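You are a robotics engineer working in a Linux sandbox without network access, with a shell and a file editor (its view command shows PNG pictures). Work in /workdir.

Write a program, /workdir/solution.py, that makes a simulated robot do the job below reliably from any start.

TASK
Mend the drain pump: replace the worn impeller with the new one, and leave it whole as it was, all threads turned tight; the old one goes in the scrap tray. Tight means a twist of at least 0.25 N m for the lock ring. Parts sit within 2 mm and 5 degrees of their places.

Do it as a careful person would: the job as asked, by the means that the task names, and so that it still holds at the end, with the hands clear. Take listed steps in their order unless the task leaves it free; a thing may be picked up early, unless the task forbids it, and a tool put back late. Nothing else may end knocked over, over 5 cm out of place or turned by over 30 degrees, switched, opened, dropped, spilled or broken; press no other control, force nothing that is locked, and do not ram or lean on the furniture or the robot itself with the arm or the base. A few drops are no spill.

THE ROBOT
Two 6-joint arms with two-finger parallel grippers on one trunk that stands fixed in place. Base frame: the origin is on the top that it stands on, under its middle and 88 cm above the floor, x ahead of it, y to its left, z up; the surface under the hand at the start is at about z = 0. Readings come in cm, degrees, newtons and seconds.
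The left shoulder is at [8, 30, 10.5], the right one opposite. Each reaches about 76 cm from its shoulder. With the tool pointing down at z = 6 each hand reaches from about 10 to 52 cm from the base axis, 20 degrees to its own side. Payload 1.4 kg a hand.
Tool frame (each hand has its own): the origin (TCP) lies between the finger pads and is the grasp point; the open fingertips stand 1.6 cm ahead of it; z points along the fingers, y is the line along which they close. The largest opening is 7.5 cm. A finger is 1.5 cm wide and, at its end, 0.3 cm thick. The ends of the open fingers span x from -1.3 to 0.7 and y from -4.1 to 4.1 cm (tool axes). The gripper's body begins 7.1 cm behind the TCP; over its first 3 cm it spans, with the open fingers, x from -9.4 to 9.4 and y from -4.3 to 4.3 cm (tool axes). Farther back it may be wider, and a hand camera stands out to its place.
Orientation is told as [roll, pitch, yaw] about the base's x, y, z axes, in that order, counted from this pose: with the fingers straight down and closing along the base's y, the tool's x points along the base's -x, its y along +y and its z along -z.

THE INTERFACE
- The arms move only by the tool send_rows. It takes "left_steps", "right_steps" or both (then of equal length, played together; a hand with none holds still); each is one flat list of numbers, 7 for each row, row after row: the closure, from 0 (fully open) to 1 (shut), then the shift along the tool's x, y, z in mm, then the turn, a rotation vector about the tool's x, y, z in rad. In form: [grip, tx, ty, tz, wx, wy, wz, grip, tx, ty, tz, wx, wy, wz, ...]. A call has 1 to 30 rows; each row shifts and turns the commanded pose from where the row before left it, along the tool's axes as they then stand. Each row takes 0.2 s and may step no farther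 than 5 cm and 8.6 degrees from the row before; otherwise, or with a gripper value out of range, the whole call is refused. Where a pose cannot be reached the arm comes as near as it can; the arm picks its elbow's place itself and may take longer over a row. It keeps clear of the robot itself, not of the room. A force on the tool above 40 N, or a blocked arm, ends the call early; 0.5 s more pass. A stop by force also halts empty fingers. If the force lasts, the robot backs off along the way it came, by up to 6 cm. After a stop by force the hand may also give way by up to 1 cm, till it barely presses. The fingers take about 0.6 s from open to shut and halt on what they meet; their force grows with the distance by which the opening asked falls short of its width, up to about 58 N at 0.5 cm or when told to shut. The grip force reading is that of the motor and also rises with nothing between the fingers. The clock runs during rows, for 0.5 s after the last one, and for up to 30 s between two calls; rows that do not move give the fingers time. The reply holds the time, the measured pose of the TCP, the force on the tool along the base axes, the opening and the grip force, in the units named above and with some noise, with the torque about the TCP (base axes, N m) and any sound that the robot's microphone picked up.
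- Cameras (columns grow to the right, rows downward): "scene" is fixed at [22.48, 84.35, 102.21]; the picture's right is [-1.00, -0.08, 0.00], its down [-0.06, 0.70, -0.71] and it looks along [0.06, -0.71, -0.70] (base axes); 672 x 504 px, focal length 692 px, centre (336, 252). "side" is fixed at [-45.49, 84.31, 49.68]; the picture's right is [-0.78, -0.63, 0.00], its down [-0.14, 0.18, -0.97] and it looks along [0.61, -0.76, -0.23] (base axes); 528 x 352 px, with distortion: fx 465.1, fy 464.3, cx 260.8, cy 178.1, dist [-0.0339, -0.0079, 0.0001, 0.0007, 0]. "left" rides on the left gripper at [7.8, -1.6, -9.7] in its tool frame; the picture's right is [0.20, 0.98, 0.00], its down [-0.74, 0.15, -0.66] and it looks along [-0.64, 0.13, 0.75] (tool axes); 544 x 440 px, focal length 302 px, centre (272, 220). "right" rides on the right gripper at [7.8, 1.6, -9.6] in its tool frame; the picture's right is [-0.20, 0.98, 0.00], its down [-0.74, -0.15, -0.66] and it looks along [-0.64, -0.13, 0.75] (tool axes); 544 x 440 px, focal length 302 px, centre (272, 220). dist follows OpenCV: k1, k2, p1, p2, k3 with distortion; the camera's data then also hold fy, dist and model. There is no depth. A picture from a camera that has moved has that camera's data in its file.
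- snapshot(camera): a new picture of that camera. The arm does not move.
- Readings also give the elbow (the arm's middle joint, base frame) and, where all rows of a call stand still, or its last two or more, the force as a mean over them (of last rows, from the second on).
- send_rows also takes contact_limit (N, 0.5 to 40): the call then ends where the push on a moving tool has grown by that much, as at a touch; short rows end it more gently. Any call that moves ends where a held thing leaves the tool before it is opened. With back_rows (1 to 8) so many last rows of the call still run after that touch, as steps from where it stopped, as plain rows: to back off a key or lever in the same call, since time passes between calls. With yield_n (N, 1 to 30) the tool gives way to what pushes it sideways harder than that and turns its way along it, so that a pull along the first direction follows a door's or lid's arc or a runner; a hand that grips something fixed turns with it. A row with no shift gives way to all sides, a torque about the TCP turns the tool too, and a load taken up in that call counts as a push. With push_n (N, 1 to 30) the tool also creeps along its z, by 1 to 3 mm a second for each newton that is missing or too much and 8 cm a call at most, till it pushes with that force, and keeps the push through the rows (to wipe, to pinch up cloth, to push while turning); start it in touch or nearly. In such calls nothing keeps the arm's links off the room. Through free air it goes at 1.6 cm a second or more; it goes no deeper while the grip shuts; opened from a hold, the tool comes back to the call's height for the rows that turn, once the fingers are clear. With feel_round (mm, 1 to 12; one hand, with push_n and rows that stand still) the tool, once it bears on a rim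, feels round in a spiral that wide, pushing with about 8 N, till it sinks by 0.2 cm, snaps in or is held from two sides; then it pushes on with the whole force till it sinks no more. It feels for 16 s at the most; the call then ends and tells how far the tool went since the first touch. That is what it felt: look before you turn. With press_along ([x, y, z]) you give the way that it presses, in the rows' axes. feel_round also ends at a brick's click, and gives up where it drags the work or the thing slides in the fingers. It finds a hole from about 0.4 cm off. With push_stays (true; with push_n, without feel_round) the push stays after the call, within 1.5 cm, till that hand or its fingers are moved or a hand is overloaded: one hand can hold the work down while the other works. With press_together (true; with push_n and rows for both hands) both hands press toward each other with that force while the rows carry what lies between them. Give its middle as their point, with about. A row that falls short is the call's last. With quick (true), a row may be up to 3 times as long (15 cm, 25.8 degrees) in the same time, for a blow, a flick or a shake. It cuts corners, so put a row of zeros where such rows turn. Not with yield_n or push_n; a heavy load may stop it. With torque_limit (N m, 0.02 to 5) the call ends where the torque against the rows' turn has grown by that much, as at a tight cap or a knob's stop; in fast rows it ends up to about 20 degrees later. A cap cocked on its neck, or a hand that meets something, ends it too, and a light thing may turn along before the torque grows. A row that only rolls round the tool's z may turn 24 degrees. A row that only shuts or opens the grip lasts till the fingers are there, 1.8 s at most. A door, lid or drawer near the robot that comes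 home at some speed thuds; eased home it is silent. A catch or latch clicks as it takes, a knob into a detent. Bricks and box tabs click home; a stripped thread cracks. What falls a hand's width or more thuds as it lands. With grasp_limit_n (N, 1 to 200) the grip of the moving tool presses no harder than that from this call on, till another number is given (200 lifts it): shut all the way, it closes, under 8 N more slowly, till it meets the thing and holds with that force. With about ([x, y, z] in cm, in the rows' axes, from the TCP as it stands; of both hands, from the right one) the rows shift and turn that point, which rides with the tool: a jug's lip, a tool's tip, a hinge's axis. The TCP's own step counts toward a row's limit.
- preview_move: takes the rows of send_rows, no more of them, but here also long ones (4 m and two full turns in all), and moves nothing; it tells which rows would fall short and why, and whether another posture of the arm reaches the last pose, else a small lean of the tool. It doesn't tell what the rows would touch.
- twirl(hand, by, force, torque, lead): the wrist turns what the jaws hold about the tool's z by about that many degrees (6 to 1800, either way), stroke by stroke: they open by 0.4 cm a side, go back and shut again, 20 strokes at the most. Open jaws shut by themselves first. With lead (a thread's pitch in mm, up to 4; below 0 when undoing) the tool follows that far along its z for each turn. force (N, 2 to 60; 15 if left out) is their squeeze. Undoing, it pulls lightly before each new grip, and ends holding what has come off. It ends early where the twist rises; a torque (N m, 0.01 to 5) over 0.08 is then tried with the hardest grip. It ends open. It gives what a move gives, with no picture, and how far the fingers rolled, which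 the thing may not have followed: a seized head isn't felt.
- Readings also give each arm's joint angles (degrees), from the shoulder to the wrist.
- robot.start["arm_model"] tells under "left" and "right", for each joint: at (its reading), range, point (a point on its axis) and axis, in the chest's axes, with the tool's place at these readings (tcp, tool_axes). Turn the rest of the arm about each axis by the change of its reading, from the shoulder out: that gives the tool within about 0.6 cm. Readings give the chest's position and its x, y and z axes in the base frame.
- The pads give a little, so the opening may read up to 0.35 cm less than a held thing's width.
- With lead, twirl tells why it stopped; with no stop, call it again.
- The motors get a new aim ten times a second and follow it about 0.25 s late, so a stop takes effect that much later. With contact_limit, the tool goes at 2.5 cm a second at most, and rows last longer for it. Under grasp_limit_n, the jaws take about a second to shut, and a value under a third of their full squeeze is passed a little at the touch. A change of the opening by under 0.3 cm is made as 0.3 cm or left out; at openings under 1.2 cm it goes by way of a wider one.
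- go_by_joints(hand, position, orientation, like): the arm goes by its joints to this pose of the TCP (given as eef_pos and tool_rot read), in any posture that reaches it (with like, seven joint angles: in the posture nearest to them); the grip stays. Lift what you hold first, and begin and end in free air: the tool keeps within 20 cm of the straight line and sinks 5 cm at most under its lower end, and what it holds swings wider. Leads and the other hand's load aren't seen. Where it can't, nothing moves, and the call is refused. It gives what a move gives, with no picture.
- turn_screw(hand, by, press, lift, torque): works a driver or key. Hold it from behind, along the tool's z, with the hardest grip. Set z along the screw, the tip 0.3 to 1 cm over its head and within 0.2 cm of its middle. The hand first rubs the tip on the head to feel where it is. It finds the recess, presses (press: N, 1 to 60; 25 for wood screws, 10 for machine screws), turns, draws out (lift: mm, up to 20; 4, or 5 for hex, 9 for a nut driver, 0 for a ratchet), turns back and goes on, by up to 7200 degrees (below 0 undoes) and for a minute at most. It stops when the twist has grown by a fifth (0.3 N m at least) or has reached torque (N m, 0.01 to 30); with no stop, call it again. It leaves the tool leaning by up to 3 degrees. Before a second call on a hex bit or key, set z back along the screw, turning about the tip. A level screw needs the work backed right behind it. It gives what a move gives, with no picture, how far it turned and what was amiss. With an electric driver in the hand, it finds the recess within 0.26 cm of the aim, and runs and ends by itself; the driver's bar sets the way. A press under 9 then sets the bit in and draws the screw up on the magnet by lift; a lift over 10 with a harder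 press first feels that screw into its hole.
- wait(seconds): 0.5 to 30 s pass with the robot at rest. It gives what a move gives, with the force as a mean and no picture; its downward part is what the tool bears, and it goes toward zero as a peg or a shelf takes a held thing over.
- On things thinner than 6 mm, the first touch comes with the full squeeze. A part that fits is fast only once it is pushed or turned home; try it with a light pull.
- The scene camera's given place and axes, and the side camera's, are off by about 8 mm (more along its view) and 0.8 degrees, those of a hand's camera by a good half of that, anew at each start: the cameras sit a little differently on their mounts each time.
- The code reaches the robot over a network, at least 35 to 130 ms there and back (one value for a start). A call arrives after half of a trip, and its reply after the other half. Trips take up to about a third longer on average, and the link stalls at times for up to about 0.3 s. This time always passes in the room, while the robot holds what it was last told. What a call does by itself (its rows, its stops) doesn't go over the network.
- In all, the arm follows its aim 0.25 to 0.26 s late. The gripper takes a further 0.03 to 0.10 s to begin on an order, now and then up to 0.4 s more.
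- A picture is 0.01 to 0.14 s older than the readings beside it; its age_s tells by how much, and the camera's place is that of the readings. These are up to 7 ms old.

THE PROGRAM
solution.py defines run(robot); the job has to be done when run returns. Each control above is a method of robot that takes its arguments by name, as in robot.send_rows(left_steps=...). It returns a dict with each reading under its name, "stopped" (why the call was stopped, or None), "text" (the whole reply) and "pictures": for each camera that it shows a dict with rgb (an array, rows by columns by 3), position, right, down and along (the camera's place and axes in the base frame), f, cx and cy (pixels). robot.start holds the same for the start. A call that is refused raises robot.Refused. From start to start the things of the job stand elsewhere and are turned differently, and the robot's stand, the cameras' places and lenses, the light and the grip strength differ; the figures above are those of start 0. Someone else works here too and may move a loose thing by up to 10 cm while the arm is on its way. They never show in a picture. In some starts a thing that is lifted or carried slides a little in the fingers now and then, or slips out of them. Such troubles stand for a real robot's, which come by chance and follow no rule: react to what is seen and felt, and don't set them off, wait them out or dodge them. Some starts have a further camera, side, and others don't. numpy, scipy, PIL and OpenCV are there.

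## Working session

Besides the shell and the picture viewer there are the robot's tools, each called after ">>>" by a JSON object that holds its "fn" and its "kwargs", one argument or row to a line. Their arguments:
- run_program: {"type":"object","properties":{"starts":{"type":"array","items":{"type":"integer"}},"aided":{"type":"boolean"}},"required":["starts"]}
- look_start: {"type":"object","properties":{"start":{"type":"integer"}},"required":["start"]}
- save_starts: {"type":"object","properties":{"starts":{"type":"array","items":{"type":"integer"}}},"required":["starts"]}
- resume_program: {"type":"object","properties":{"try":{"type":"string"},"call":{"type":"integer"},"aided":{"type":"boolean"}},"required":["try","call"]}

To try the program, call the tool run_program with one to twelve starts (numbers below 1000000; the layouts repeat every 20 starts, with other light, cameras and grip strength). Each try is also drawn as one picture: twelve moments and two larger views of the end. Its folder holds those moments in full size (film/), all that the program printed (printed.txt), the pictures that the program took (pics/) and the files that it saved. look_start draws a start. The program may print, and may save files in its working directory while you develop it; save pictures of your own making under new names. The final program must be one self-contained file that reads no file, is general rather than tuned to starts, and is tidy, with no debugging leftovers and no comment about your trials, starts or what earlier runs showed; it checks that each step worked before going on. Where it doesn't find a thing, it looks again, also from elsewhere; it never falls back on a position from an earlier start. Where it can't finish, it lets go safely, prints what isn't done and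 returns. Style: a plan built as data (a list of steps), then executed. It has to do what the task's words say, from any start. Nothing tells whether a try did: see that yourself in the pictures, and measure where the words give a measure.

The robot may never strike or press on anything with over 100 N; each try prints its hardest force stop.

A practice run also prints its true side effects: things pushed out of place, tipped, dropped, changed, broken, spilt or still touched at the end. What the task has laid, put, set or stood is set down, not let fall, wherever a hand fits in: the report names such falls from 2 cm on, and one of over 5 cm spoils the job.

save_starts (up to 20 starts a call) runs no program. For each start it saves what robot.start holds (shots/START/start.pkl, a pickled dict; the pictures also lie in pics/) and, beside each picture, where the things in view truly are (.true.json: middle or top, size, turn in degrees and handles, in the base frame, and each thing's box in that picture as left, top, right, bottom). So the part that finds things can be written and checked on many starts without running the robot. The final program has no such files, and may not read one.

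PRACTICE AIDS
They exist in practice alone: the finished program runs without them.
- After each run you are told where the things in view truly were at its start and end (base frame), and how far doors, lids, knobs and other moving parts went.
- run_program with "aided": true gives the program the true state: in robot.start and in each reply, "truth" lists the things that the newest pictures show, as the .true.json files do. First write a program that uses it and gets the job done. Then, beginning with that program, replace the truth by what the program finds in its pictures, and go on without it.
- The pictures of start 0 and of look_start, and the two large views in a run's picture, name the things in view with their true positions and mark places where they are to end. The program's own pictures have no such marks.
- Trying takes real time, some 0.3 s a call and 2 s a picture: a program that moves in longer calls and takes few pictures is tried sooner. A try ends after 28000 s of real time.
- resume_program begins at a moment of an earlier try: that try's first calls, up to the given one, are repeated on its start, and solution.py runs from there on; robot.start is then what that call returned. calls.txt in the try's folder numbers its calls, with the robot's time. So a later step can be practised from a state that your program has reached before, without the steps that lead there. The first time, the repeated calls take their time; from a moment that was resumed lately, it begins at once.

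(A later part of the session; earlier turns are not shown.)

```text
truly, at the start (base frame, cm): inlet cover middle [32.0, -5.0, 13.0], turned -90.0 degrees; new impeller middle [32.2, 9.6, 2.7], turned -112.0 degrees; lock ring middle [32.0, -5.0, 11.0], turned -90.0 degrees; scrap top [39.0, -25.0, 1.3], turned -90.0 degrees; scrap tray middle [39.0, -25.0, 2.0], turned -90.0 degrees; wringer crank middle [34.5, 47.0, 14.5], turned to 0.0 degrees (shut 0.0, open 360.0); scrubbing brush middle [55.0, -35.0, 2.0], turned -165.0 degrees; wringer top roller middle [33.0, 47.0, 19.9], turned to -0.0 degrees (shut 0.0, open 360.0); crank washer crank middle [25.0, -41.0, 21.9], turned to -0.0 degrees (shut 0.0, open 360.0); drain pump middle [32.0, -5.0, 5.9], turned -90.0 degrees; pump board middle [33.0, -5.0, 1.0], turned -90.0 degrees; soap bar middle [58.0, -49.0, 1.7], turned -110.0 degrees; pump leaflet middle [60.1, -5.9, 14.3], turned -89.0 degrees; crank washer middle [25.0, -62.2, 12.0], turned 90.0 degrees
truly, at the end (base frame, cm): inlet cover middle [32.0, -5.0, 13.0], turned -90.0 degrees; new impeller middle [32.2, 9.6, 2.7], turned -112.0 degrees; lock ring middle [32.0, -5.0, 11.0], turned -90.0 degrees; scrap top [39.0, -25.0, 1.3], turned -90.0 degrees; drain pump middle [32.0, -5.0, 5.9], turned -90.0 degrees; scrap tray middle [39.0, -25.0, 2.0], turned -90.0 degrees; pump board middle [33.0, -5.0, 1.0], turned -90.0 degrees; crank washer crank middle [25.0, -41.0, 21.9], turned to -0.0 degrees (shut 0.0, open 360.0); pump leaflet middle [60.1, -5.9, 14.3], turned -89.0 degrees; scrubbing brush middle [55.0, -35.0, 2.0], turned -165.0 degrees; wringer crank middle [34.5, 47.0, 14.5], turned to 0.0 degrees (shut 0.0, open 360.0); wringer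 top roller middle [33.0, 47.0, 19.9], turned to -0.0 degrees (shut 0.0, open 360.0); crank washer middle [25.0, -62.2, 12.0], turned 90.0 degrees; soap bar middle [58.0, -49.0, 1.7], turned -110.0 degrees
truly, parts that move: wringer crank turns from 0 (shut) to 360 (open) degrees: 0 at the start, 0 to 0 on the way, 0 at the end; wringer top roller turns from 0 (shut) to 360 (open) degrees: -0 at the start, -0 to -0 on the way, -0 at the end; crank washer crank turns from 0 (shut) to 360 (open) degrees: -0 at the start, -0 to -0 on the way, -0 at the end
       t=14.4 cmd[32.  -5.  14.5][  0.   -15.    43.88] got[32.13, -5.2, 14.58][0.1, -14.5, 44.2] F[1.7, 1.8, 1.1] T[-0.04, 0.04, 0.03] gap7.49 gf0.0 stop=None pics=[]
go         t=16.6 cmd[32.  -5.  13.3][ 0.    0.   43.88] got[32.07, -5.2, 13.34][0.1, -0.8, 44.3] F[-3.8, -3.6, -3.0] T[0.05, -0.02, 0.0] gap7.49 gf0.0 stop=None pics=[]
go         t=19.6 cmd[32.  -5.  13.3][ 0.  0. 90.] got[32.21, -5.16, 12.6][1.1, 1.1, 88.8] F[4.3, 3.2, 1.3] T[-0.02, 0.02, -0.08] gap7.49 gf0.1 stop=None pics=[]
go         t=22.9 cmd[32.  -5.  13.3][  0.   0. 140.] got[32.25, -5.17, 12.74][1.3, 0.0, 139.0] F[3.1, 2.3, 1.8] T[-0.02, 0.05, -0.03] gap7.49 gf0.0 stop=None pics=[]
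go         t=26.3 cmd[32.  -5.  13.3][ 0.    0.   43.88] got[31.74, -4.87, 13.49][0.0, -1.0, 46.5] F[-4.1, -3.5, -2.4] T[0.03, -0.02, 0.02] gap7.49 gf0.0 stop=None pics=[]
go         t=27.5 cmd[32. -5. 18.][  0.   -15.    43.88] got[31.66, -5.01, 17.95][0.0, -13.7, 44.8] F[1.7, 2.2, 3.0] T[-0.02, 0.04, 0.04] gap7.49 gf0.0 stop=None pics=[]
go         t=28.6 cmd[ 26.23 -10.54  18.  ][  0.   -15.    43.88] got[26.14, -10.45, 18.16][0.0, -14.3, 44.7] F[1.7, 0.9, 1.4] T[0.01, -0.02, 0.04] gap7.49 gf0.1 stop=None pics=[]
go         t=31.2 cmd[ 26. -22.   9.][ 0.  0. 40.] got[25.86, -21.86, 9.21][0.1, 0.1, 39.6] F[-0.2, 0.5, 0.3] T[-0.05, 0.01, -0.05] gap7.49 gf0.1 stop=None pics=[]
go         t=33.2 cmd[ 26. -22.   9.][ 0.  0. 40.] got[25.86, -21.88, 9.2][0.1, 0.1, 39.8] F[0.5, 0.6, 1.0] T[0.0, 0.02, 0.03] gap4.49 gf0.0 stop=None pics=[]
go         t=35.2 cmd[ 26. -22.   9.][ 0.  0. 40.] got[25.86, -21.9, 9.19][0.1, 0.2, 39.8] F[0.1, 0.0, 0.3] T[-0.04, 0.04, -0.03] gap1.48 gf0.1 stop=None pics=[]
go         t=37.0 cmd[33. 24. 11.][  0.   0. -35.] got[33.02, 23.84, 10.78][-1.0, 1.2, -33.2] F[3.8, -1.1, 1.9] T[0.02, 0.04, 0.01] gap7.49 gf0.1 stop=None pics=[]
go         t=39.6 cmd[32.2  9.6 10. ][  0.   -10.   -37.91] got[31.4, 10.14, 10.09][-0.5, -8.8, -38.3] F[-2.6, 2.9, -1.9] T[0.01, 0.02, -0.03] gap7.49 gf0.2 stop=None pics=[]
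go         t=42.4 cmd[30.2  9.6  7.5][0. 0. 0.] got[30.17, 9.53, 7.85][-0.5, -0.8, -1.1] F[-1.7, 1.4, -0.2] T[-0.01, -0.06, -0.02] gap7.49 gf0.1 stop=None pics=[]
go         t=44.4 cmd[30.2  9.6  7.5][0. 0. 0.] got[30.18, 9.53, 7.85][-0.5, -0.8, -1.0] F[-1.9, -0.2, -0.8] T[0.0, -0.04, -0.03] gap4.49 gf0.0 stop=None pics=[]
go         t=46.4 cmd[30.2  9.6  7.5][0. 0. 0.] got[30.19, 9.54, 7.84][-0.5, -0.8, -1.0] F[-1.7, 0.8, 0.3] T[-0.01, -0.05, -0.03] gap1.48 gf0.0 stop=None pics=[]

start 14: the program ran to its end; ended at 48 s after 38 calls; force stops 0; side effects: none; picture: runs/010_start14/film.png
truly, at the start (base frame, cm): coin trap middle [32.0, -5.0, 11.6], turned -90.0 degrees; inlet cover middle [32.0, -5.0, 13.0], turned -90.0 degrees; new impeller middle [33.1, 19.3, 2.7], turned -179.0 degrees; lock ring middle [32.0, -5.0, 11.0], turned -90.0 degrees; scrap top [39.0, -25.0, 1.3], turned -90.0 degrees; scrap tray middle [39.0, -25.0, 2.0], turned -90.0 degrees; wringer crank middle [34.5, 47.0, 14.5], turned to 0.0 degrees (shut 0.0, open 360.0); scrubbing brush middle [55.0, -35.0, 2.0], turned -165.0 degrees; wringer top roller middle [33.0, 47.0, 19.9], turned to -0.0 degrees (shut 0.0, open 360.0); crank washer crank middle [25.0, -41.0, 21.9], turned to -0.0 degrees (shut 0.0, open 360.0); drain pump middle [32.0, -5.0, 5.9], turned -90.0 degrees; pump board middle [33.0, -5.0, 1.0], turned -90.0 degrees; soap bar middle [58.0, -49.0, 1.7], turned -110.0 degrees; pump leaflet middle [57.0, -5.0, 14.3], turned -90.0 degrees; crank washer middle [25.0, -62.2, 12.0], turned 90.0 degrees
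truly, at the end (base frame, cm): coin trap middle [32.0, -5.0, 11.6], turned -90.0 degrees; inlet cover middle [32.0, -5.0, 13.0], turned -90.0 degrees; new impeller middle [26.9, 18.0, 2.7], turned -178.0 degrees; lock ring middle [32.0, -5.0, 11.0], turned -90.0 degrees; scrap top [39.0, -25.0, 1.3], turned -90.0 degrees; scrap tray middle [39.0, -25.0, 2.0], turned -90.0 degrees; drain pump middle [32.0, -5.0, 5.9], turned -90.0 degrees; pump board middle [33.0, -5.0, 1.0], turned -90.0 degrees; crank washer crank middle [25.0, -41.0, 21.9], turned to -0.0 degrees (shut 0.0, open 360.0); wringer crank middle [34.5, 47.0, 14.5], turned to 0.0 degrees (shut 0.0, open 360.0); wringer top roller middle [33.0, 47.0, 19.9], turned to -0.0 degrees (shut 0.0, open 360.0); scrubbing brush middle [55.0, -35.0, 2.0], turned -165.0 degrees; pump leaflet middle [57.0, -5.0, 14.3], turned -90.0 degrees; crank washer middle [25.0, -62.2, 12.0], turned 90.0 degrees; soap bar middle [58.0, -49.0, 1.7], turned -110.0 degrees
truly, parts that move: wringer crank turns from 0 (shut) to 360 (open) degrees: 0 at the start, 0 to 0 on the way, 0 at the end; wringer top roller turns from 0 (shut) to 360 (open) degrees: -0 at the start, -0 to -0 on the way, -0 at the end; crank washer crank turns from 0 (shut) to 360 (open) degrees: -0 at the start, -0 to -0 on the way, -0 at the end
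cs=[]
go         t=15.1 cmd[32.  -5.  14.5][  0.   -15.    43.88] got[32.17, -5.2, 14.35][0.3, -14.0, 44.4] F[2.1, 0.7, 1.3] T[0.01, 0.03, 0.05] gap7.5 gf0.0 stop=None pics=[]
go         t=17.5 cmd[32.  -5.  13.3][ 0.    0.   43.88] got[32.04, -5.27, 13.41][0.7, -0.7, 44.5] F[-2.5, -2.9, -2.2] T[0.05, 0.0, 0.03] gap7.5 gf0.1 stop=None pics=[]
go         t=20.6 cmd[32.  -5.  13.3][ 0.  0. 90.] got[31.98, -5.01, 12.52][1.7, 0.8, 88.8] F[2.5, 3.0, 1.3] T[0.02, 0.05, -0.07] gap7.5 gf0.1 stop=None pics=[]
go         t=23.9 cmd[32.  -5.  13.3][  0.   0. 140.] got[32.11, -5.11, 12.81][1.4, -0.7, 138.8] F[2.4, 3.0, 1.3] T[0.0, 0.05, -0.09] gap7.5 gf0.1 stop=None pics=[]
go         t=27.5 cmd[32.  -5.  13.3][ 0.    0.   43.88] got[31.89, -5.07, 13.64][0.7, -1.0, 46.4] F[-3.9, -2.6, -2.5] T[0.04, 0.03, 0.04] gap7.5 gf0.1 stop=None pics=[]
go         t=28.7 cmd[32. -5. 18.][  0.   -15.    43.88] got[31.72, -5.12, 17.99][0.4, -13.5, 44.6] F[3.4, 2.3, 2.9] T[-0.01, 0.03, 0.04] gap7.5 gf0.2 stop=None pics=[]
go         t=29.9 cmd[ 26.23 -10.54  18.  ][  0.   -15.    43.88] got[25.96, -10.63, 17.89][0.4, -13.8, 44.6] F[0.1, 1.6, 1.9] T[-0.01, -0.03, 0.03] gap7.5 gf0.0 stop=None pics=[]
go         t=32.5 cmd[ 26. -22.   9.][ 0.  0. 40.] got[25.92, -21.95, 9.54][0.3, -0.3, 39.4] F[-0.2, 1.1, 2.0] T[-0.01, 0.03, -0.05] gap7.5 gf0.1 stop=None pics=[]
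go         t=34.7 cmd[ 26. -22.   9.][ 0.  0. 40.] got[25.92, -21.96, 9.53][0.3, -0.3, 39.3] F[0.9, 0.5, 1.9] T[0.01, 0.03, -0.01] gap4.51 gf0.0 stop=None pics=[]
go         t=36.8 cmd[ 26. -22.   9.][ 0.  0. 40.] got[25.91, -21.97, 9.51][0.3, -0.2, 39.3] F[0.5, 0.6, 1.3] T[0.0, 0.06, -0.04] gap1.5 gf0.1 stop=None pics=[]
go         t=38.7 cmd[33. 24. 11.][  0.   0. -35.] got[33.02, 23.82, 10.71][-1.4, 1.0, -33.1] F[3.3, -0.9, 1.3] T[0.01, 0.0, 0.0] gap7.5 gf0.0 stop=None pics=[]
go         t=40.9 cmd[33.1 19.3 10. ][  0.   -10.   -21.55] got[33.11, 19.24, 9.77][-0.8, -8.8, -22.2] F[3.2, -0.7, 0.3] T[-0.02, 0.03, -0.03] gap7.5 gf0.1 stop=None pics=[]
go         t=43.5 cmd[31.1 19.3  7.5][0. 0. 0.] got[31.59, 18.95, 8.05][-1.1, -1.5, -1.0] F[-0.9, 0.1, 1.4] T[-0.01, -0.02, -0.07] gap7.5 gf0.0 stop=None pics=[]
go         t=45.6 cmd[31.1 19.3  7.5][0. 0. 0.] got[31.59, 18.97, 8.03][-1.1, -1.5, -1.0] F[-1.0, 0.0, 0.8] T[-0.02, -0.05, -0.02] gap4.51 gf0.1 stop=None pics=[]
go         t=47.8 cmd[31.1 19.3  7.5][0. 0. 0.] got[31.57, 18.96, 8.02][-1.1, -1.5, -1.0] F[-0.6, 0.3, 0.2] T[-0.01, -0.01, -0.03] gap1.5 gf0.1 stop=None pics=[]

start 16: the program ran to its end; ended at 48 s after 38 calls; force stops 0; side effects: none; picture: runs/010_start16/film.png
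truly, at the start (base frame, cm): inlet cover middle [32.0, -5.0, 13.0], turned -90.0 degrees; new impeller middle [34.6, 13.4, 2.7], turned 41.0 degrees; lock ring middle [32.0, -5.0, 11.0], turned -90.0 degrees; scrap top [39.0, -25.0, 1.3], turned -90.0 degrees; scrap tray middle [39.0, -25.0, 2.0], turned -90.0 degrees; wringer crank middle [34.5, 47.0, 14.5], turned to 0.0 degrees (shut 0.0, open 360.0); scrubbing brush middle [55.0, -35.0, 2.0], turned -165.0 degrees; wringer top roller middle [33.0, 47.0, 19.9], turned to -0.0 degrees (shut 0.0, open 360.0); crank washer crank middle [25.0, -41.0, 21.9], turned to -0.0 degrees (shut 0.0, open 360.0); drain pump middle [32.0, -5.0, 5.9], turned -90.0 degrees; pump board middle [33.0, -5.0, 1.0], turned -90.0 degrees; soap bar middle [58.0, -49.0, 1.7], turned -110.0 degrees; pump leaflet middle [58.1, -5.5, 14.3], turned -90.0 degrees; crank washer middle [25.0, -62.2, 12.0], turned 90.0 degrees
truly, at the end (base frame, cm): inlet cover middle [32.0, -5.0, 13.0], turned -90.0 degrees; new impeller middle [34.6, 13.4, 2.7], turned 41.0 degrees; lock ring middle [32.0, -5.0, 11.0], turned -90.0 degrees; scrap top [39.0, -25.0, 1.3], turned -90.0 degrees; scrap tray middle [39.0, -25.0, 2.0], turned -90.0 degrees; drain pump middle [32.0, -5.0, 5.9], turned -90.0 degrees; pump board middle [33.0, -5.0, 1.0], turned -90.0 degrees; crank washer crank middle [25.0, -41.0, 21.9], turned to -0.0 degrees (shut 0.0, open 360.0); pump leaflet middle [58.1, -5.5, 14.3], turned -90.0 degrees; scrubbing brush middle [55.0, -35.0, 2.0], turned -165.0 degrees; wringer crank middle [34.5, 47.0, 14.5], turned to 0.0 degrees (shut 0.0, open 360.0); wringer top roller middle [33.0, 47.0, 19.9], turned to -0.0 degrees (shut 0.0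, open 360.0); crank washer middle [25.0, -62.2, 12.0], turned 90.0 degrees; soap bar middle [58.0, -49.0, 1.7], turned -110.0 degrees
truly, parts that move: wringer crank turns from 0 (shut) to 360 (open) degrees: 0 at the start, 0 to 0 on the way, 0 at the end; wringer top roller turns from 0 (shut) to 360 (open) degrees: -0 at the start, -0 to -0 on the way, -0 at the end; crank washer crank turns from 0 (shut) to 360 (open) degrees: -0 at the start, -0 to -0 on the way, -0 at the end
       t=15.0 cmd[32.  -5.  14.5][  0.   -15.    43.88] got[32.1, -5.06, 14.54][0.2, -14.5, 44.3] F[1.5, 1.5, 1.4] T[0.04, 0.06, 0.03] gap7.49 gf0.1 stop=None pics=[]
go         t=17.3 cmd[32.  -5.  13.3][ 0.    0.   43.88] got[31.91, -5.19, 13.31][0.3, -0.4, 44.5] F[-2.9, -2.8, -2.5] T[0.02, -0.01, 0.04] gap7.49 gf0.0 stop=None pics=[]
go         t=20.4 cmd[32.  -5.  13.3][ 0.  0. 90.] got[32.19, -5.07, 12.63][1.2, 1.0, 88.7] F[2.6, 3.5, 1.5] T[0.01, 0.02, -0.02] gap7.49 gf0.0 stop=None pics=[]
go         t=23.7 cmd[32.  -5.  13.3][  0.   0. 140.] got[32.14, -5.17, 12.68][1.5, -0.2, 138.7] F[3.2, 4.0, 1.8] T[-0.02, 0.04, -0.03] gap7.49 gf0.1 stop=None pics=[]
go         t=27.2 cmd[32.  -5.  13.3][ 0.    0.   43.88] got[31.7, -5.01, 13.53][0.3, -0.6, 46.4] F[-3.8, -3.5, -2.6] T[0.01, 0.0, 0.04] gap7.49 gf0.0 stop=None pics=[]
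go         t=28.4 cmd[32. -5. 18.][  0.   -15.    43.88] got[31.73, -4.96, 17.99][0.3, -13.6, 44.6] F[1.3, 2.9, 2.4] T[0.01, 0.01, 0.04] gap7.49 gf0.1 stop=None pics=[]
go         t=29.6 cmd[ 26.23 -10.54  18.  ][  0.   -15.    43.88] got[26.16, -10.5, 18.08][0.3, -14.1, 44.6] F[2.0, 1.1, 2.1] T[-0.02, 0.03, 0.01] gap7.49 gf0.1 stop=None pics=[]
go         t=32.2 cmd[ 26. -22.   9.][ 0.  0. 40.] got[25.97, -21.86, 9.32][0.0, 0.0, 39.7] F[1.4, 0.9, 2.0] T[0.0, 0.01, -0.02] gap7.49 gf0.2 stop=None pics=[]
go         t=34.4 cmd[ 26. -22.   9.][ 0.  0. 40.] got[25.97, -21.87, 9.31][0.0, 0.0, 39.7] F[1.0, 1.0, 1.8] T[-0.01, 0.0, -0.01] gap4.51 gf0.0 stop=None pics=[]
go         t=36.5 cmd[ 26. -22.   9.][ 0.  0. 40.] got[25.96, -21.88, 9.3][0.0, 0.0, 39.7] F[-0.2, -0.1, -0.1] T[-0.02, 0.0, -0.01] gap1.49 gf0.0 stop=None pics=[]
go         t=38.4 cmd[33. 24. 11.][  0.   0. -35.] got[32.83, 23.93, 10.91][-1.0, 0.9, -33.1] F[2.5, 0.0, 1.9] T[-0.01, 0.02, 0.02] gap7.49 gf0.2 stop=None pics=[]
go         t=40.8 cmd[34.6 13.4 10. ][  0.   -10.   -30.13] got[33.89, 13.89, 9.94][-0.5, -9.0, -30.4] F[-2.6, 1.9, -0.5] T[0.01, 0.05, 0.01] gap7.49 gf0.0 stop=None pics=[]
go         t=43.5 cmd[32.6 13.4  7.5][0. 0. 0.] got[32.49, 13.14, 7.69][-0.6, -0.8, -1.1] F[-2.4, 0.5, 0.2] T[-0.02, -0.01, 0.01] gap7.49 gf0.1 stop=None pics=[]
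go         t=45.6 cmd[32.6 13.4  7.5][0. 0. 0.] got[32.51, 13.15, 7.69][-0.6, -0.8, -1.0] F[-2.4, 0.4, -1.0] T[-0.04, -0.07, -0.02] gap4.51 gf0.2 stop=None pics=[]
go         t=47.8 cmd[32.6 13.4  7.5][0. 0. 0.] got[32.53, 13.15, 7.7][-0.6, -0.8, -1.0] F[-2.4, 1.3, -0.1] T[-0.06, -0.06, -0.02] gap1.49 gf0.1 stop=None pics=[]
```

```bash
cd /workdir; ls; cat kin.py; cat lib0.py
```

```text
__pycache__
e1.py
e2.py
e3.py
e4.py
e5.py
e6.py
e7.py
e8.py
jerr.py
kin.py
lib0.py
mk.sh
mont.py
ov.py
pics
runs
shots
solution.py
start0
summ.py
v
import numpy as np, pickle
from scipy.spatial.transform import Rotation as Rot
from scipy.optimize import least_squares
R0=np.diag([-1.,1,-1])
def rpy2R(r): return Rot.from_euler('xyz',r,degrees=True).as_matrix()@R0
class Arm:
    def __init__(s,start,hand):
        m=start['arm_model'][hand]; s.at=np.array(m['at']); s.rng=np.array(m['range']); s.pt=np.array(m['point'])+np.array(start['chest position']); s.ax=np.array(m['axis'])
        s.tcp=np.array(m['tcp'])+np.array(start['chest position']); s.R=np.array(m['tool_axes']).T
        s.idx=[0,1,3,4,5,6]
    def fk(s,q):
        R=np.eye(3);t=np.zeros(3)
        for i in s.idx:
            a=s.ax[i]/np.linalg.norm(s.ax[i]); Ri=Rot.from_rotvec(a*np.radians(q[i]-s.at[i])).as_matrix()
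            t=t+R@(s.pt[i]-Ri@s.pt[i]); R=R@Ri
        return R@s.tcp+t,R@s.R
    def ik(s,p,R,q0=None):
        q0=s.at if q0 is None else q0
        def f(x):
            q=s.at.copy();q[s.idx]=x;pp,RR=s.fk(q)
            return np.r_[pp-p,20*Rot.from_matrix(RR@R.T).as_rotvec()]
        r=least_squares(f,q0[s.idx]);q=s.at.copy();q[s.idx]=r.x
        return q,np.abs(r.fun).max()
if __name__=='__main__':
    np.set_printoptions(precision=1,suppress=True)
    d=pickle.load(open('shots/0/start.pkl','rb'))
    for hand,b in(('right',(6,-30)),('left',(6,30))):
      A=Arm(d,hand)
      for P in[(32,-10),(32,-5),(27,-5)]:
        az=np.degrees(np.arctan2(P[1]-b[1],P[0]-b[0]))
        for tilt in (0,5,10,15,20,30,45):
            zs=[]
            for z in np.arange(0,40,0.5):
                q,e=A.ik(np.array([*P,z]),rpy2R([0,-tilt,az]))
                if e<0.01 and all(q>=A.rng[:,0]-.1) and all(q<=A.rng[:,1]+.1): zs.append(z)
            print(hand,P,round(az),tilt,zs[:1],zs[-1:])
import numpy as np, pickle, math
from scipy.spatial.transform import Rotation as Rot
np.set_printoptions(precision=2,suppress=True,linewidth=200)
R0=np.diag([-1.,1,-1])
def rpy2R(r): return Rot.from_euler('xyz',r,degrees=True).as_matrix()@R0
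def R2rpy(R): return Rot.from_matrix(R@R0.T).as_euler('xyz',degrees=True)
LOG=[]
class Hand:
    def __init__(s,robot,name):
        s.r=robot;s.n=name;s.last=robot.start;s.grip=0.0
        s.p,s.R=s.meas()
    def meas(s): return np.array(s.last[s.n+'_eef_pos']),rpy2R(s.last[s.n+'_tool_rot'])
    def rows(s,p,R,grip,v=3.0,w=7.0,p0=None,R0_=None):
        p0=s.p if p0 is None else p0; Ra=s.R if R0_ is None else R0_
        rv=Rot.from_matrix(Ra.T@R).as_rotvec(); d=np.array(p)-p0
        n=max(1,math.ceil(np.linalg.norm(d)/v),math.ceil(np.degrees(np.linalg.norm(rv))/w))
        out=[];Rc=Ra
        for i in range(n):
            out.append([grip,*(Rc.T@d/n*10),*(rv/n)]); Rc=Rc@Rot.from_rotvec(rv/n).as_matrix()
        return out
    def send(s,rows,tag='',**kw):
        r=s.r.send_rows(**{s.n+'_steps':[float(x) for row in rows for x in row]},**kw)
        return s.note(r,tag)
    def note(s,r,tag):
        s.last=r;n=s.n
        LOG.append((tag,n,s.p.copy(),s.R.copy(),r))
        print(f"{tag:10s} t={r['time_s']} cmd{s.p}{R2rpy(s.R)} got{r[n+'_eef_pos']}{r[n+'_tool_rot']} F{r[n+'_ft_force']} T{r[n+'_torque']} gap{r[n+'_finger_gap']} gf{r[n+'_gripper_force']} stop={r['stopped']} pics={list(r.get('pictures',{}))}")
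        return r
    def go(s,p,R,grip=None,v=3.0,w=7.0,tag='go',hold=0,**kw):
        if grip is not None: s.grip=grip
        rows=s.rows(p,R,s.grip,v,w)+[[s.grip,0,0,0,0,0,0]]*hold
        s.p=np.array(p,float);s.R=R
        for i in range(0,len(rows),30): r=s.send(rows[i:i+30],tag,**kw)
        return r
    def snap(s,cam=None,tag='snap'):
        r=s.r.snapshot(camera=cam or s.n); LOG.append((tag,s.n,s.p.copy(),s.R.copy(),r)); return r
def save(): pickle.dump(LOG,open('log.pkl','wb'))
def truth(r,names=('lock ring','inlet cover','coin trap','worn impeller','new impeller','drain pump')):
    return {t['name']:t for t in r['truth'] if t['name'] in names}
def pt(r): print('   TRUTH',{k:(v['centre'],v['yaw'],v['tilt']) for k,v in truth(r).items()})
def extra(r):
    std=('time_s','left_','right_','chest','right joints','left joints')
    print('   TEXT',[l for l in r['text'].split('\n') if not l.startswith(std)])
def Rz(a): return Rot.from_rotvec([0,0,np.radians(a)]).as_matrix()
def roll(H,deg,dz=0,step=20,tag='roll',**kw):
    n=math.ceil(abs(deg)/step)
    rows=[[H.grip,0,0,dz*10/n,0,0,np.radians(deg)/n]]*n
    H.p=H.p+H.R[:,2]*dz;H.R=H.R@Rz(deg)
    return H.send(rows,tag,**kw)
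def grip(H,g,n=1,**kw):
    H.grip=g;return H.send([[g,0,0,0,0,0,0]]*n,'grip',**kw)
def rt(r,name='lock ring'):
    t=truth(r).get(name);print('   ',name,t and (t['centre'],t['yaw'],t['tilt']))
from kin import Arm
import json
DB=np.array([0.4,1.1,0,1.5,1.2,0.5,0.5])
def settle(H,p,R,n=4,v=2,w=5,tag='set',verbose=False):
    A=H.A;p=np.array(p,float)
    q=np.array(H.last[H.n+'_joint angles']);qt,_=A.ik(p,R,q);qc,_=A.ik(H.p,H.R,q)
    for k in range(n):
        e=qt-q
        if k and np.abs(e).max()<0.25: break
        qc=np.where(np.abs(e)>0.15,qt+DB*np.sign(e),qc) if k==0 else np.where(np.abs(e)>0.15,np.where(np.sign(qc-q)==np.sign(e),qc+e,qt+DB*np.sign(e)),qc)
        pp,RR=A.fk(qc);H.go(pp,RR,v=v,w=w,hold=3,tag=tag)
        q=np.array(H.last[H.n+'_joint angles'])
        if verbose: print('      qerr',(q-qt)[A.idx],'cmd-meas',(qc-q)[A.idx])
    return H.last
```

```bash
cd /workdir; cat e8.py; cat ov.py; cat mont.py; ls runs; ls runs/010_start0 runs/010_start0/pics; cat shots/0/pics/000_scene.true.json | head -c 3000
```

```text
def run(robot):
    H=Hand(robot,'right');L=Hand(robot,'left')
    T=truth(robot.start);P=np.array(T['lock ring']['centre'])*[1,1,0];Z=np.array([0,0,1.])
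    N=np.array(T['new impeller']['centre'])*[1,1,0] if 'new impeller' in T else np.array([31,14,0])
    LOG.append(('start','',None,None,robot.start))
    def u(a): return np.array([np.cos(np.radians(a)),np.sin(np.radians(a)),0])
    az=np.degrees(np.arctan2(P[1]+30,P[0]-6))
    def view(H,Q,z,back,tilt,a,snap=True,g=None):
        H.go(Q+z*Z-back*u(a),rpy2R([0,-tilt,a]),hold=5 if snap else 0,grip=g)
        if snap:H.snap()
    view(H,np.array([27,-20,0]),19,0,10,35)
    view(H,P,18,5,15,az)
    view(H,P,18,0,15,az)
    view(H,P+1.2*u(az+90),18,0,15,az,False);view(H,P,18,0,15,az)
    view(H,P-1.2*u(az+90),18,0,15,az,False);view(H,P,18,0,15,az)
    view(H,P,14.5,0,15,az)
    view(H,P,13.3,0,0,az)
    view(H,P,13.3,0,0,90)
    view(H,P,13.3,0,0,140)
    view(H,P,13.3,0,0,az,False);view(H,P,18,0,15,az,False);view(H,P,18,8,15,az,False)
    Q=P+[-6,-17,0]
    for g in (0,0.4,0.8): view(H,Q,9,0,0,40,g=g)
    view(L,np.array([33,24,0]),11,0,0,-35,False)
    a=np.degrees(np.arctan2(N[1]-30,N[0]-6))
    view(L,N,10,0,10,a)
    for g in (0,0.4,0.8): view(L,N,7.5,2,0,0,g=g)
    save()
import numpy as np,cv2,json,pickle
from scipy.spatial.transform import Rotation as Rot
np.set_printoptions(precision=2,suppress=True,linewidth=200)
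def cam(p): return np.array([p['right'],p['down'],p['along']]).T,np.array(p['position'])
def proj(p,X,Rt=None):
    R,t=Rt or cam(p);c=(np.asarray(X)-t)@R
    return np.stack([p['cx']+p['f']*c[...,0]/c[...,2],p['cy']+p['f']*c[...,1]/c[...,2]],-1)
def circ(c,r,z,n=60):
    a=np.linspace(0,2*np.pi,n);return np.c_[c[0]+r*np.cos(a),c[1]+r*np.sin(a),np.full(n,z)]
def rect(c,a,b,z): return np.array([[c[0]+i*a/2,c[1]+j*b/2,z] for i,j in[(1,1),(1,-1),(-1,-1),(-1,1),(1,1)]])
def draw(im,uv,col,s=1): cv2.polylines(im,[np.round(((uv+.5)*s-.5)*16).astype(np.int32)],False,col,1,cv2.LINE_AA,4)
if __name__=='__main__':
    L=pickle.load(open('runs/002_start2/log.pkl','rb'));ims=[]
    for tag,n,p,R,r in L:
        if tag!='snap':continue
        pic=r['pictures'][n];im=pic['rgb'][...,::-1].copy();c=(32,-5)
        for X in[circ(c,2.95,12),circ(c,2.95,10),circ(c,1.35,14.8),rect(c,11,14,.9),rect(c,11,14,2.1),circ((33.3,7.9),1.7,.9),circ((33.3,7.9),.5,4.4),rect((33,-5),27,60,.9)]:
            X=np.vstack([np.linspace(a,b,10) for a,b in zip(X[:-1],X[1:])]);Rc,t=cam(pic);X=X[(X-t)@Rc[:,2]>1]
            draw(im,proj(pic,X),(255,0,255))
        ims.append(im[:300])
    cv2.imwrite('v/a.png',np.vstack([np.hstack(ims[i:i+2]) for i in range(0,8,2)]))
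import sys,cv2,numpy as np,os
# mont.py out cols scale [crop x0,y0,x1,y1|-] files...
out,cols,sc,crop=sys.argv[1],int(sys.argv[2]),float(sys.argv[3]),sys.argv[4]
ims=[]
for f in sys.argv[5:]:
    im=cv2.imread(f)
    if crop!='-':
        x0,y0,x1,y1=map(int,crop.split(','));im=im[y0:y1,x0:x1]
    im=cv2.resize(im,None,fx=sc,fy=sc,interpolation=cv2.INTER_CUBIC if sc>1 else cv2.INTER_AREA)
    if ims and im.shape!=ims[0].shape: im=cv2.resize(im,ims[0].shape[1::-1])
    p=f.split('/');cv2.putText(im,(p[-3][:14]+' ' if len(p)>2 else '')+p[-1][:-4],(3,14),0,0.45,(255,0,255),1)
    ims.append(im)
while len(ims)%cols: ims.append(ims[0]*0)
cv2.imwrite(out,np.vstack([np.hstack(ims[i:i+cols]) for i in range(0,len(ims),cols)]))
002_start2
003_start2
004_start2
005_start2
006_start2
007_start2
008_start2
009_start2
010_start0
010_start1
010_start11
010_start12
010_start14
010_start16
010_start3
010_start5
010_start6
010_start7
010_start8
010_start9
runs/010_start0:
calls.txt
film
film.png
log.pkl
pics
printed.txt
solution.py

runs/010_start0/pics:
000_left.json
000_left.png
000_right.json
000_right.png
000_scene.json
000_scene.png
000_side.json
000_side.png
002_right.json
002_right.png
005_right.json
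005_right.png
007_right.json
007_right.png
010_right.json
010_right.png
014_right.json
014_right.png
016_right.json
016_right.png
019_right.json
019_right.png
021_right.json
021_right.png
024_right.json
024_right.png
030_right.json
030_right.png
032_right.json
032_right.png
035_right.json
035_right.png
039_left.json
039_left.png
041_left.json
041_left.png
044_left.json
044_left.png
046_left.json
046_left.png
{"time_s": 0.0, "things": [{"name": "inlet cover", "centre": [32.0, -10.0, 13.0], "size": [4.7, 4.7, 3.6], "yaw": -90.0, "tilt": 0, "foot_top_z": [11.2, 14.8], "box": [317, 230, 335, 252]}, {"name": "new impeller", "centre": [31.5, 12.6, 2.7], "size": [3.4, 3.4, 3.5], "yaw": -76.0, "tilt": 0, "foot_top_z": [0.9, 4.4], "box": [312, 365, 327, 387]}, {"name": "lock ring", "centre": [32.0, -10.0, 11.0], "size": [5.9, 5.9, 2.0], "yaw": -90.0, "tilt": 0, "foot_top_z": [10.0, 12.0], "box": [311, 238, 342, 264]}, {"name": "scrap", "top": [39.0, -30.0, 1.3], "size": [10.4, 7.9], "yaw": -90.0}, {"name": "scrap tray", "centre": [39.0, -30.0, 2.0], "size": [11.0, 8.5, 2.2], "yaw": -90.0, "tilt": 0, "foot_top_z": [0.9, 3.1], "box": [281, 194, 325, 235]}, {"name": "wringer crank", "centre": [34.5, 42.0, 14.5], "handles": [[59.5, 42.0, 24.0]], "moves": "turns", "axis": [1.0, 0.0, 0.0], "pivot": [33.0, 42.0, 14.0], "now": 0.0, "shut_open": [0.0, 360.0], "box": [38, 436, 275, 504]}, {"name": "wringer top roller", "centre": [33.0, 42.0, 19.9], "moves": "turns", "axis": [1.0, 0.0, 0.0], "pivot": [33.0, 42.0, 19.9], "now": -0.0, "shut_open": [0.0, 360.0], "box": [143, 464, 411, 504]}, {"name": "scrubbing brush", "centre": [55.0, -40.0, 2.0], "size": [14.0, 5.0, 4.0], "yaw": -165.0, "tilt": 0, "foot_top_z": [0.0, 4.0], "box": [225, 170, 271, 195]}, {"name": "drain pump", "centre": [32.0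, -10.0, 5.9], "size": [14.0, 11.0, 10.0], "yaw": -90.0, "tilt": 0, "foot_top_z": [0.9, 10.9], "box": [297, 255, 356, 291]}, {"name": "pump board", "centre": [33.0, -10.0, 1.0], "size": [60.0, 27.0, 1.9], "yaw": -90.0, "tilt": 0, "foot_top_z": [0.0, 1.9], "box": [235, 188, 393, 422]}, {"name": "crank washer crank", "centre": [25.0, -46.0, 21.9], "handles": [[25.0, -44.5, 23.0]], "moves": "turns", "axis": [0.0, 1.0, 0.0], "pivot": [25.0, -49.0, 16.0], "now": -0.0, "shut_open": [0.0, 360.0], "box": [368, 88, 378, 121]}, {"name": "pump leaflet", "centre": [60.0, -10.9, 14.3], "size": [42.0, 14.5, 28.7], "yaw": -91.0, "tilt": 0, "foot_top_z": [0.0, 28.7], "box": [110, 100, 247, 356]}, {"name": "soap bar", "centre": [58.0, -54.0, 1.7], "size": [10.0, 6.0, 3.4], "yaw": -110.0, "tilt": 0, "foot_top_z": [0.0, 3.4], "box": [219, 130, 247, 166]}, {"name": "crank washer", "centre": [25.0, -67.2, 12.0], "size": [35.5, 34.0, 24.1], "yaw": 90.0, "tilt": 0, "foot_top_z": [0.0, 24.1], "box": [310, 13, 444, 163]}]}
```

```bash
cd /workdir; python mont.py v/a.png 3 0.9 - runs/010_start0/pics/{002,005,007,016,019,021,030,032,035}_right.png; python mont.py v/b.png 2 1 - shots/0/pics/000_scene.png shots/7/pics/000_scene.png
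```

```text
(no output)
```

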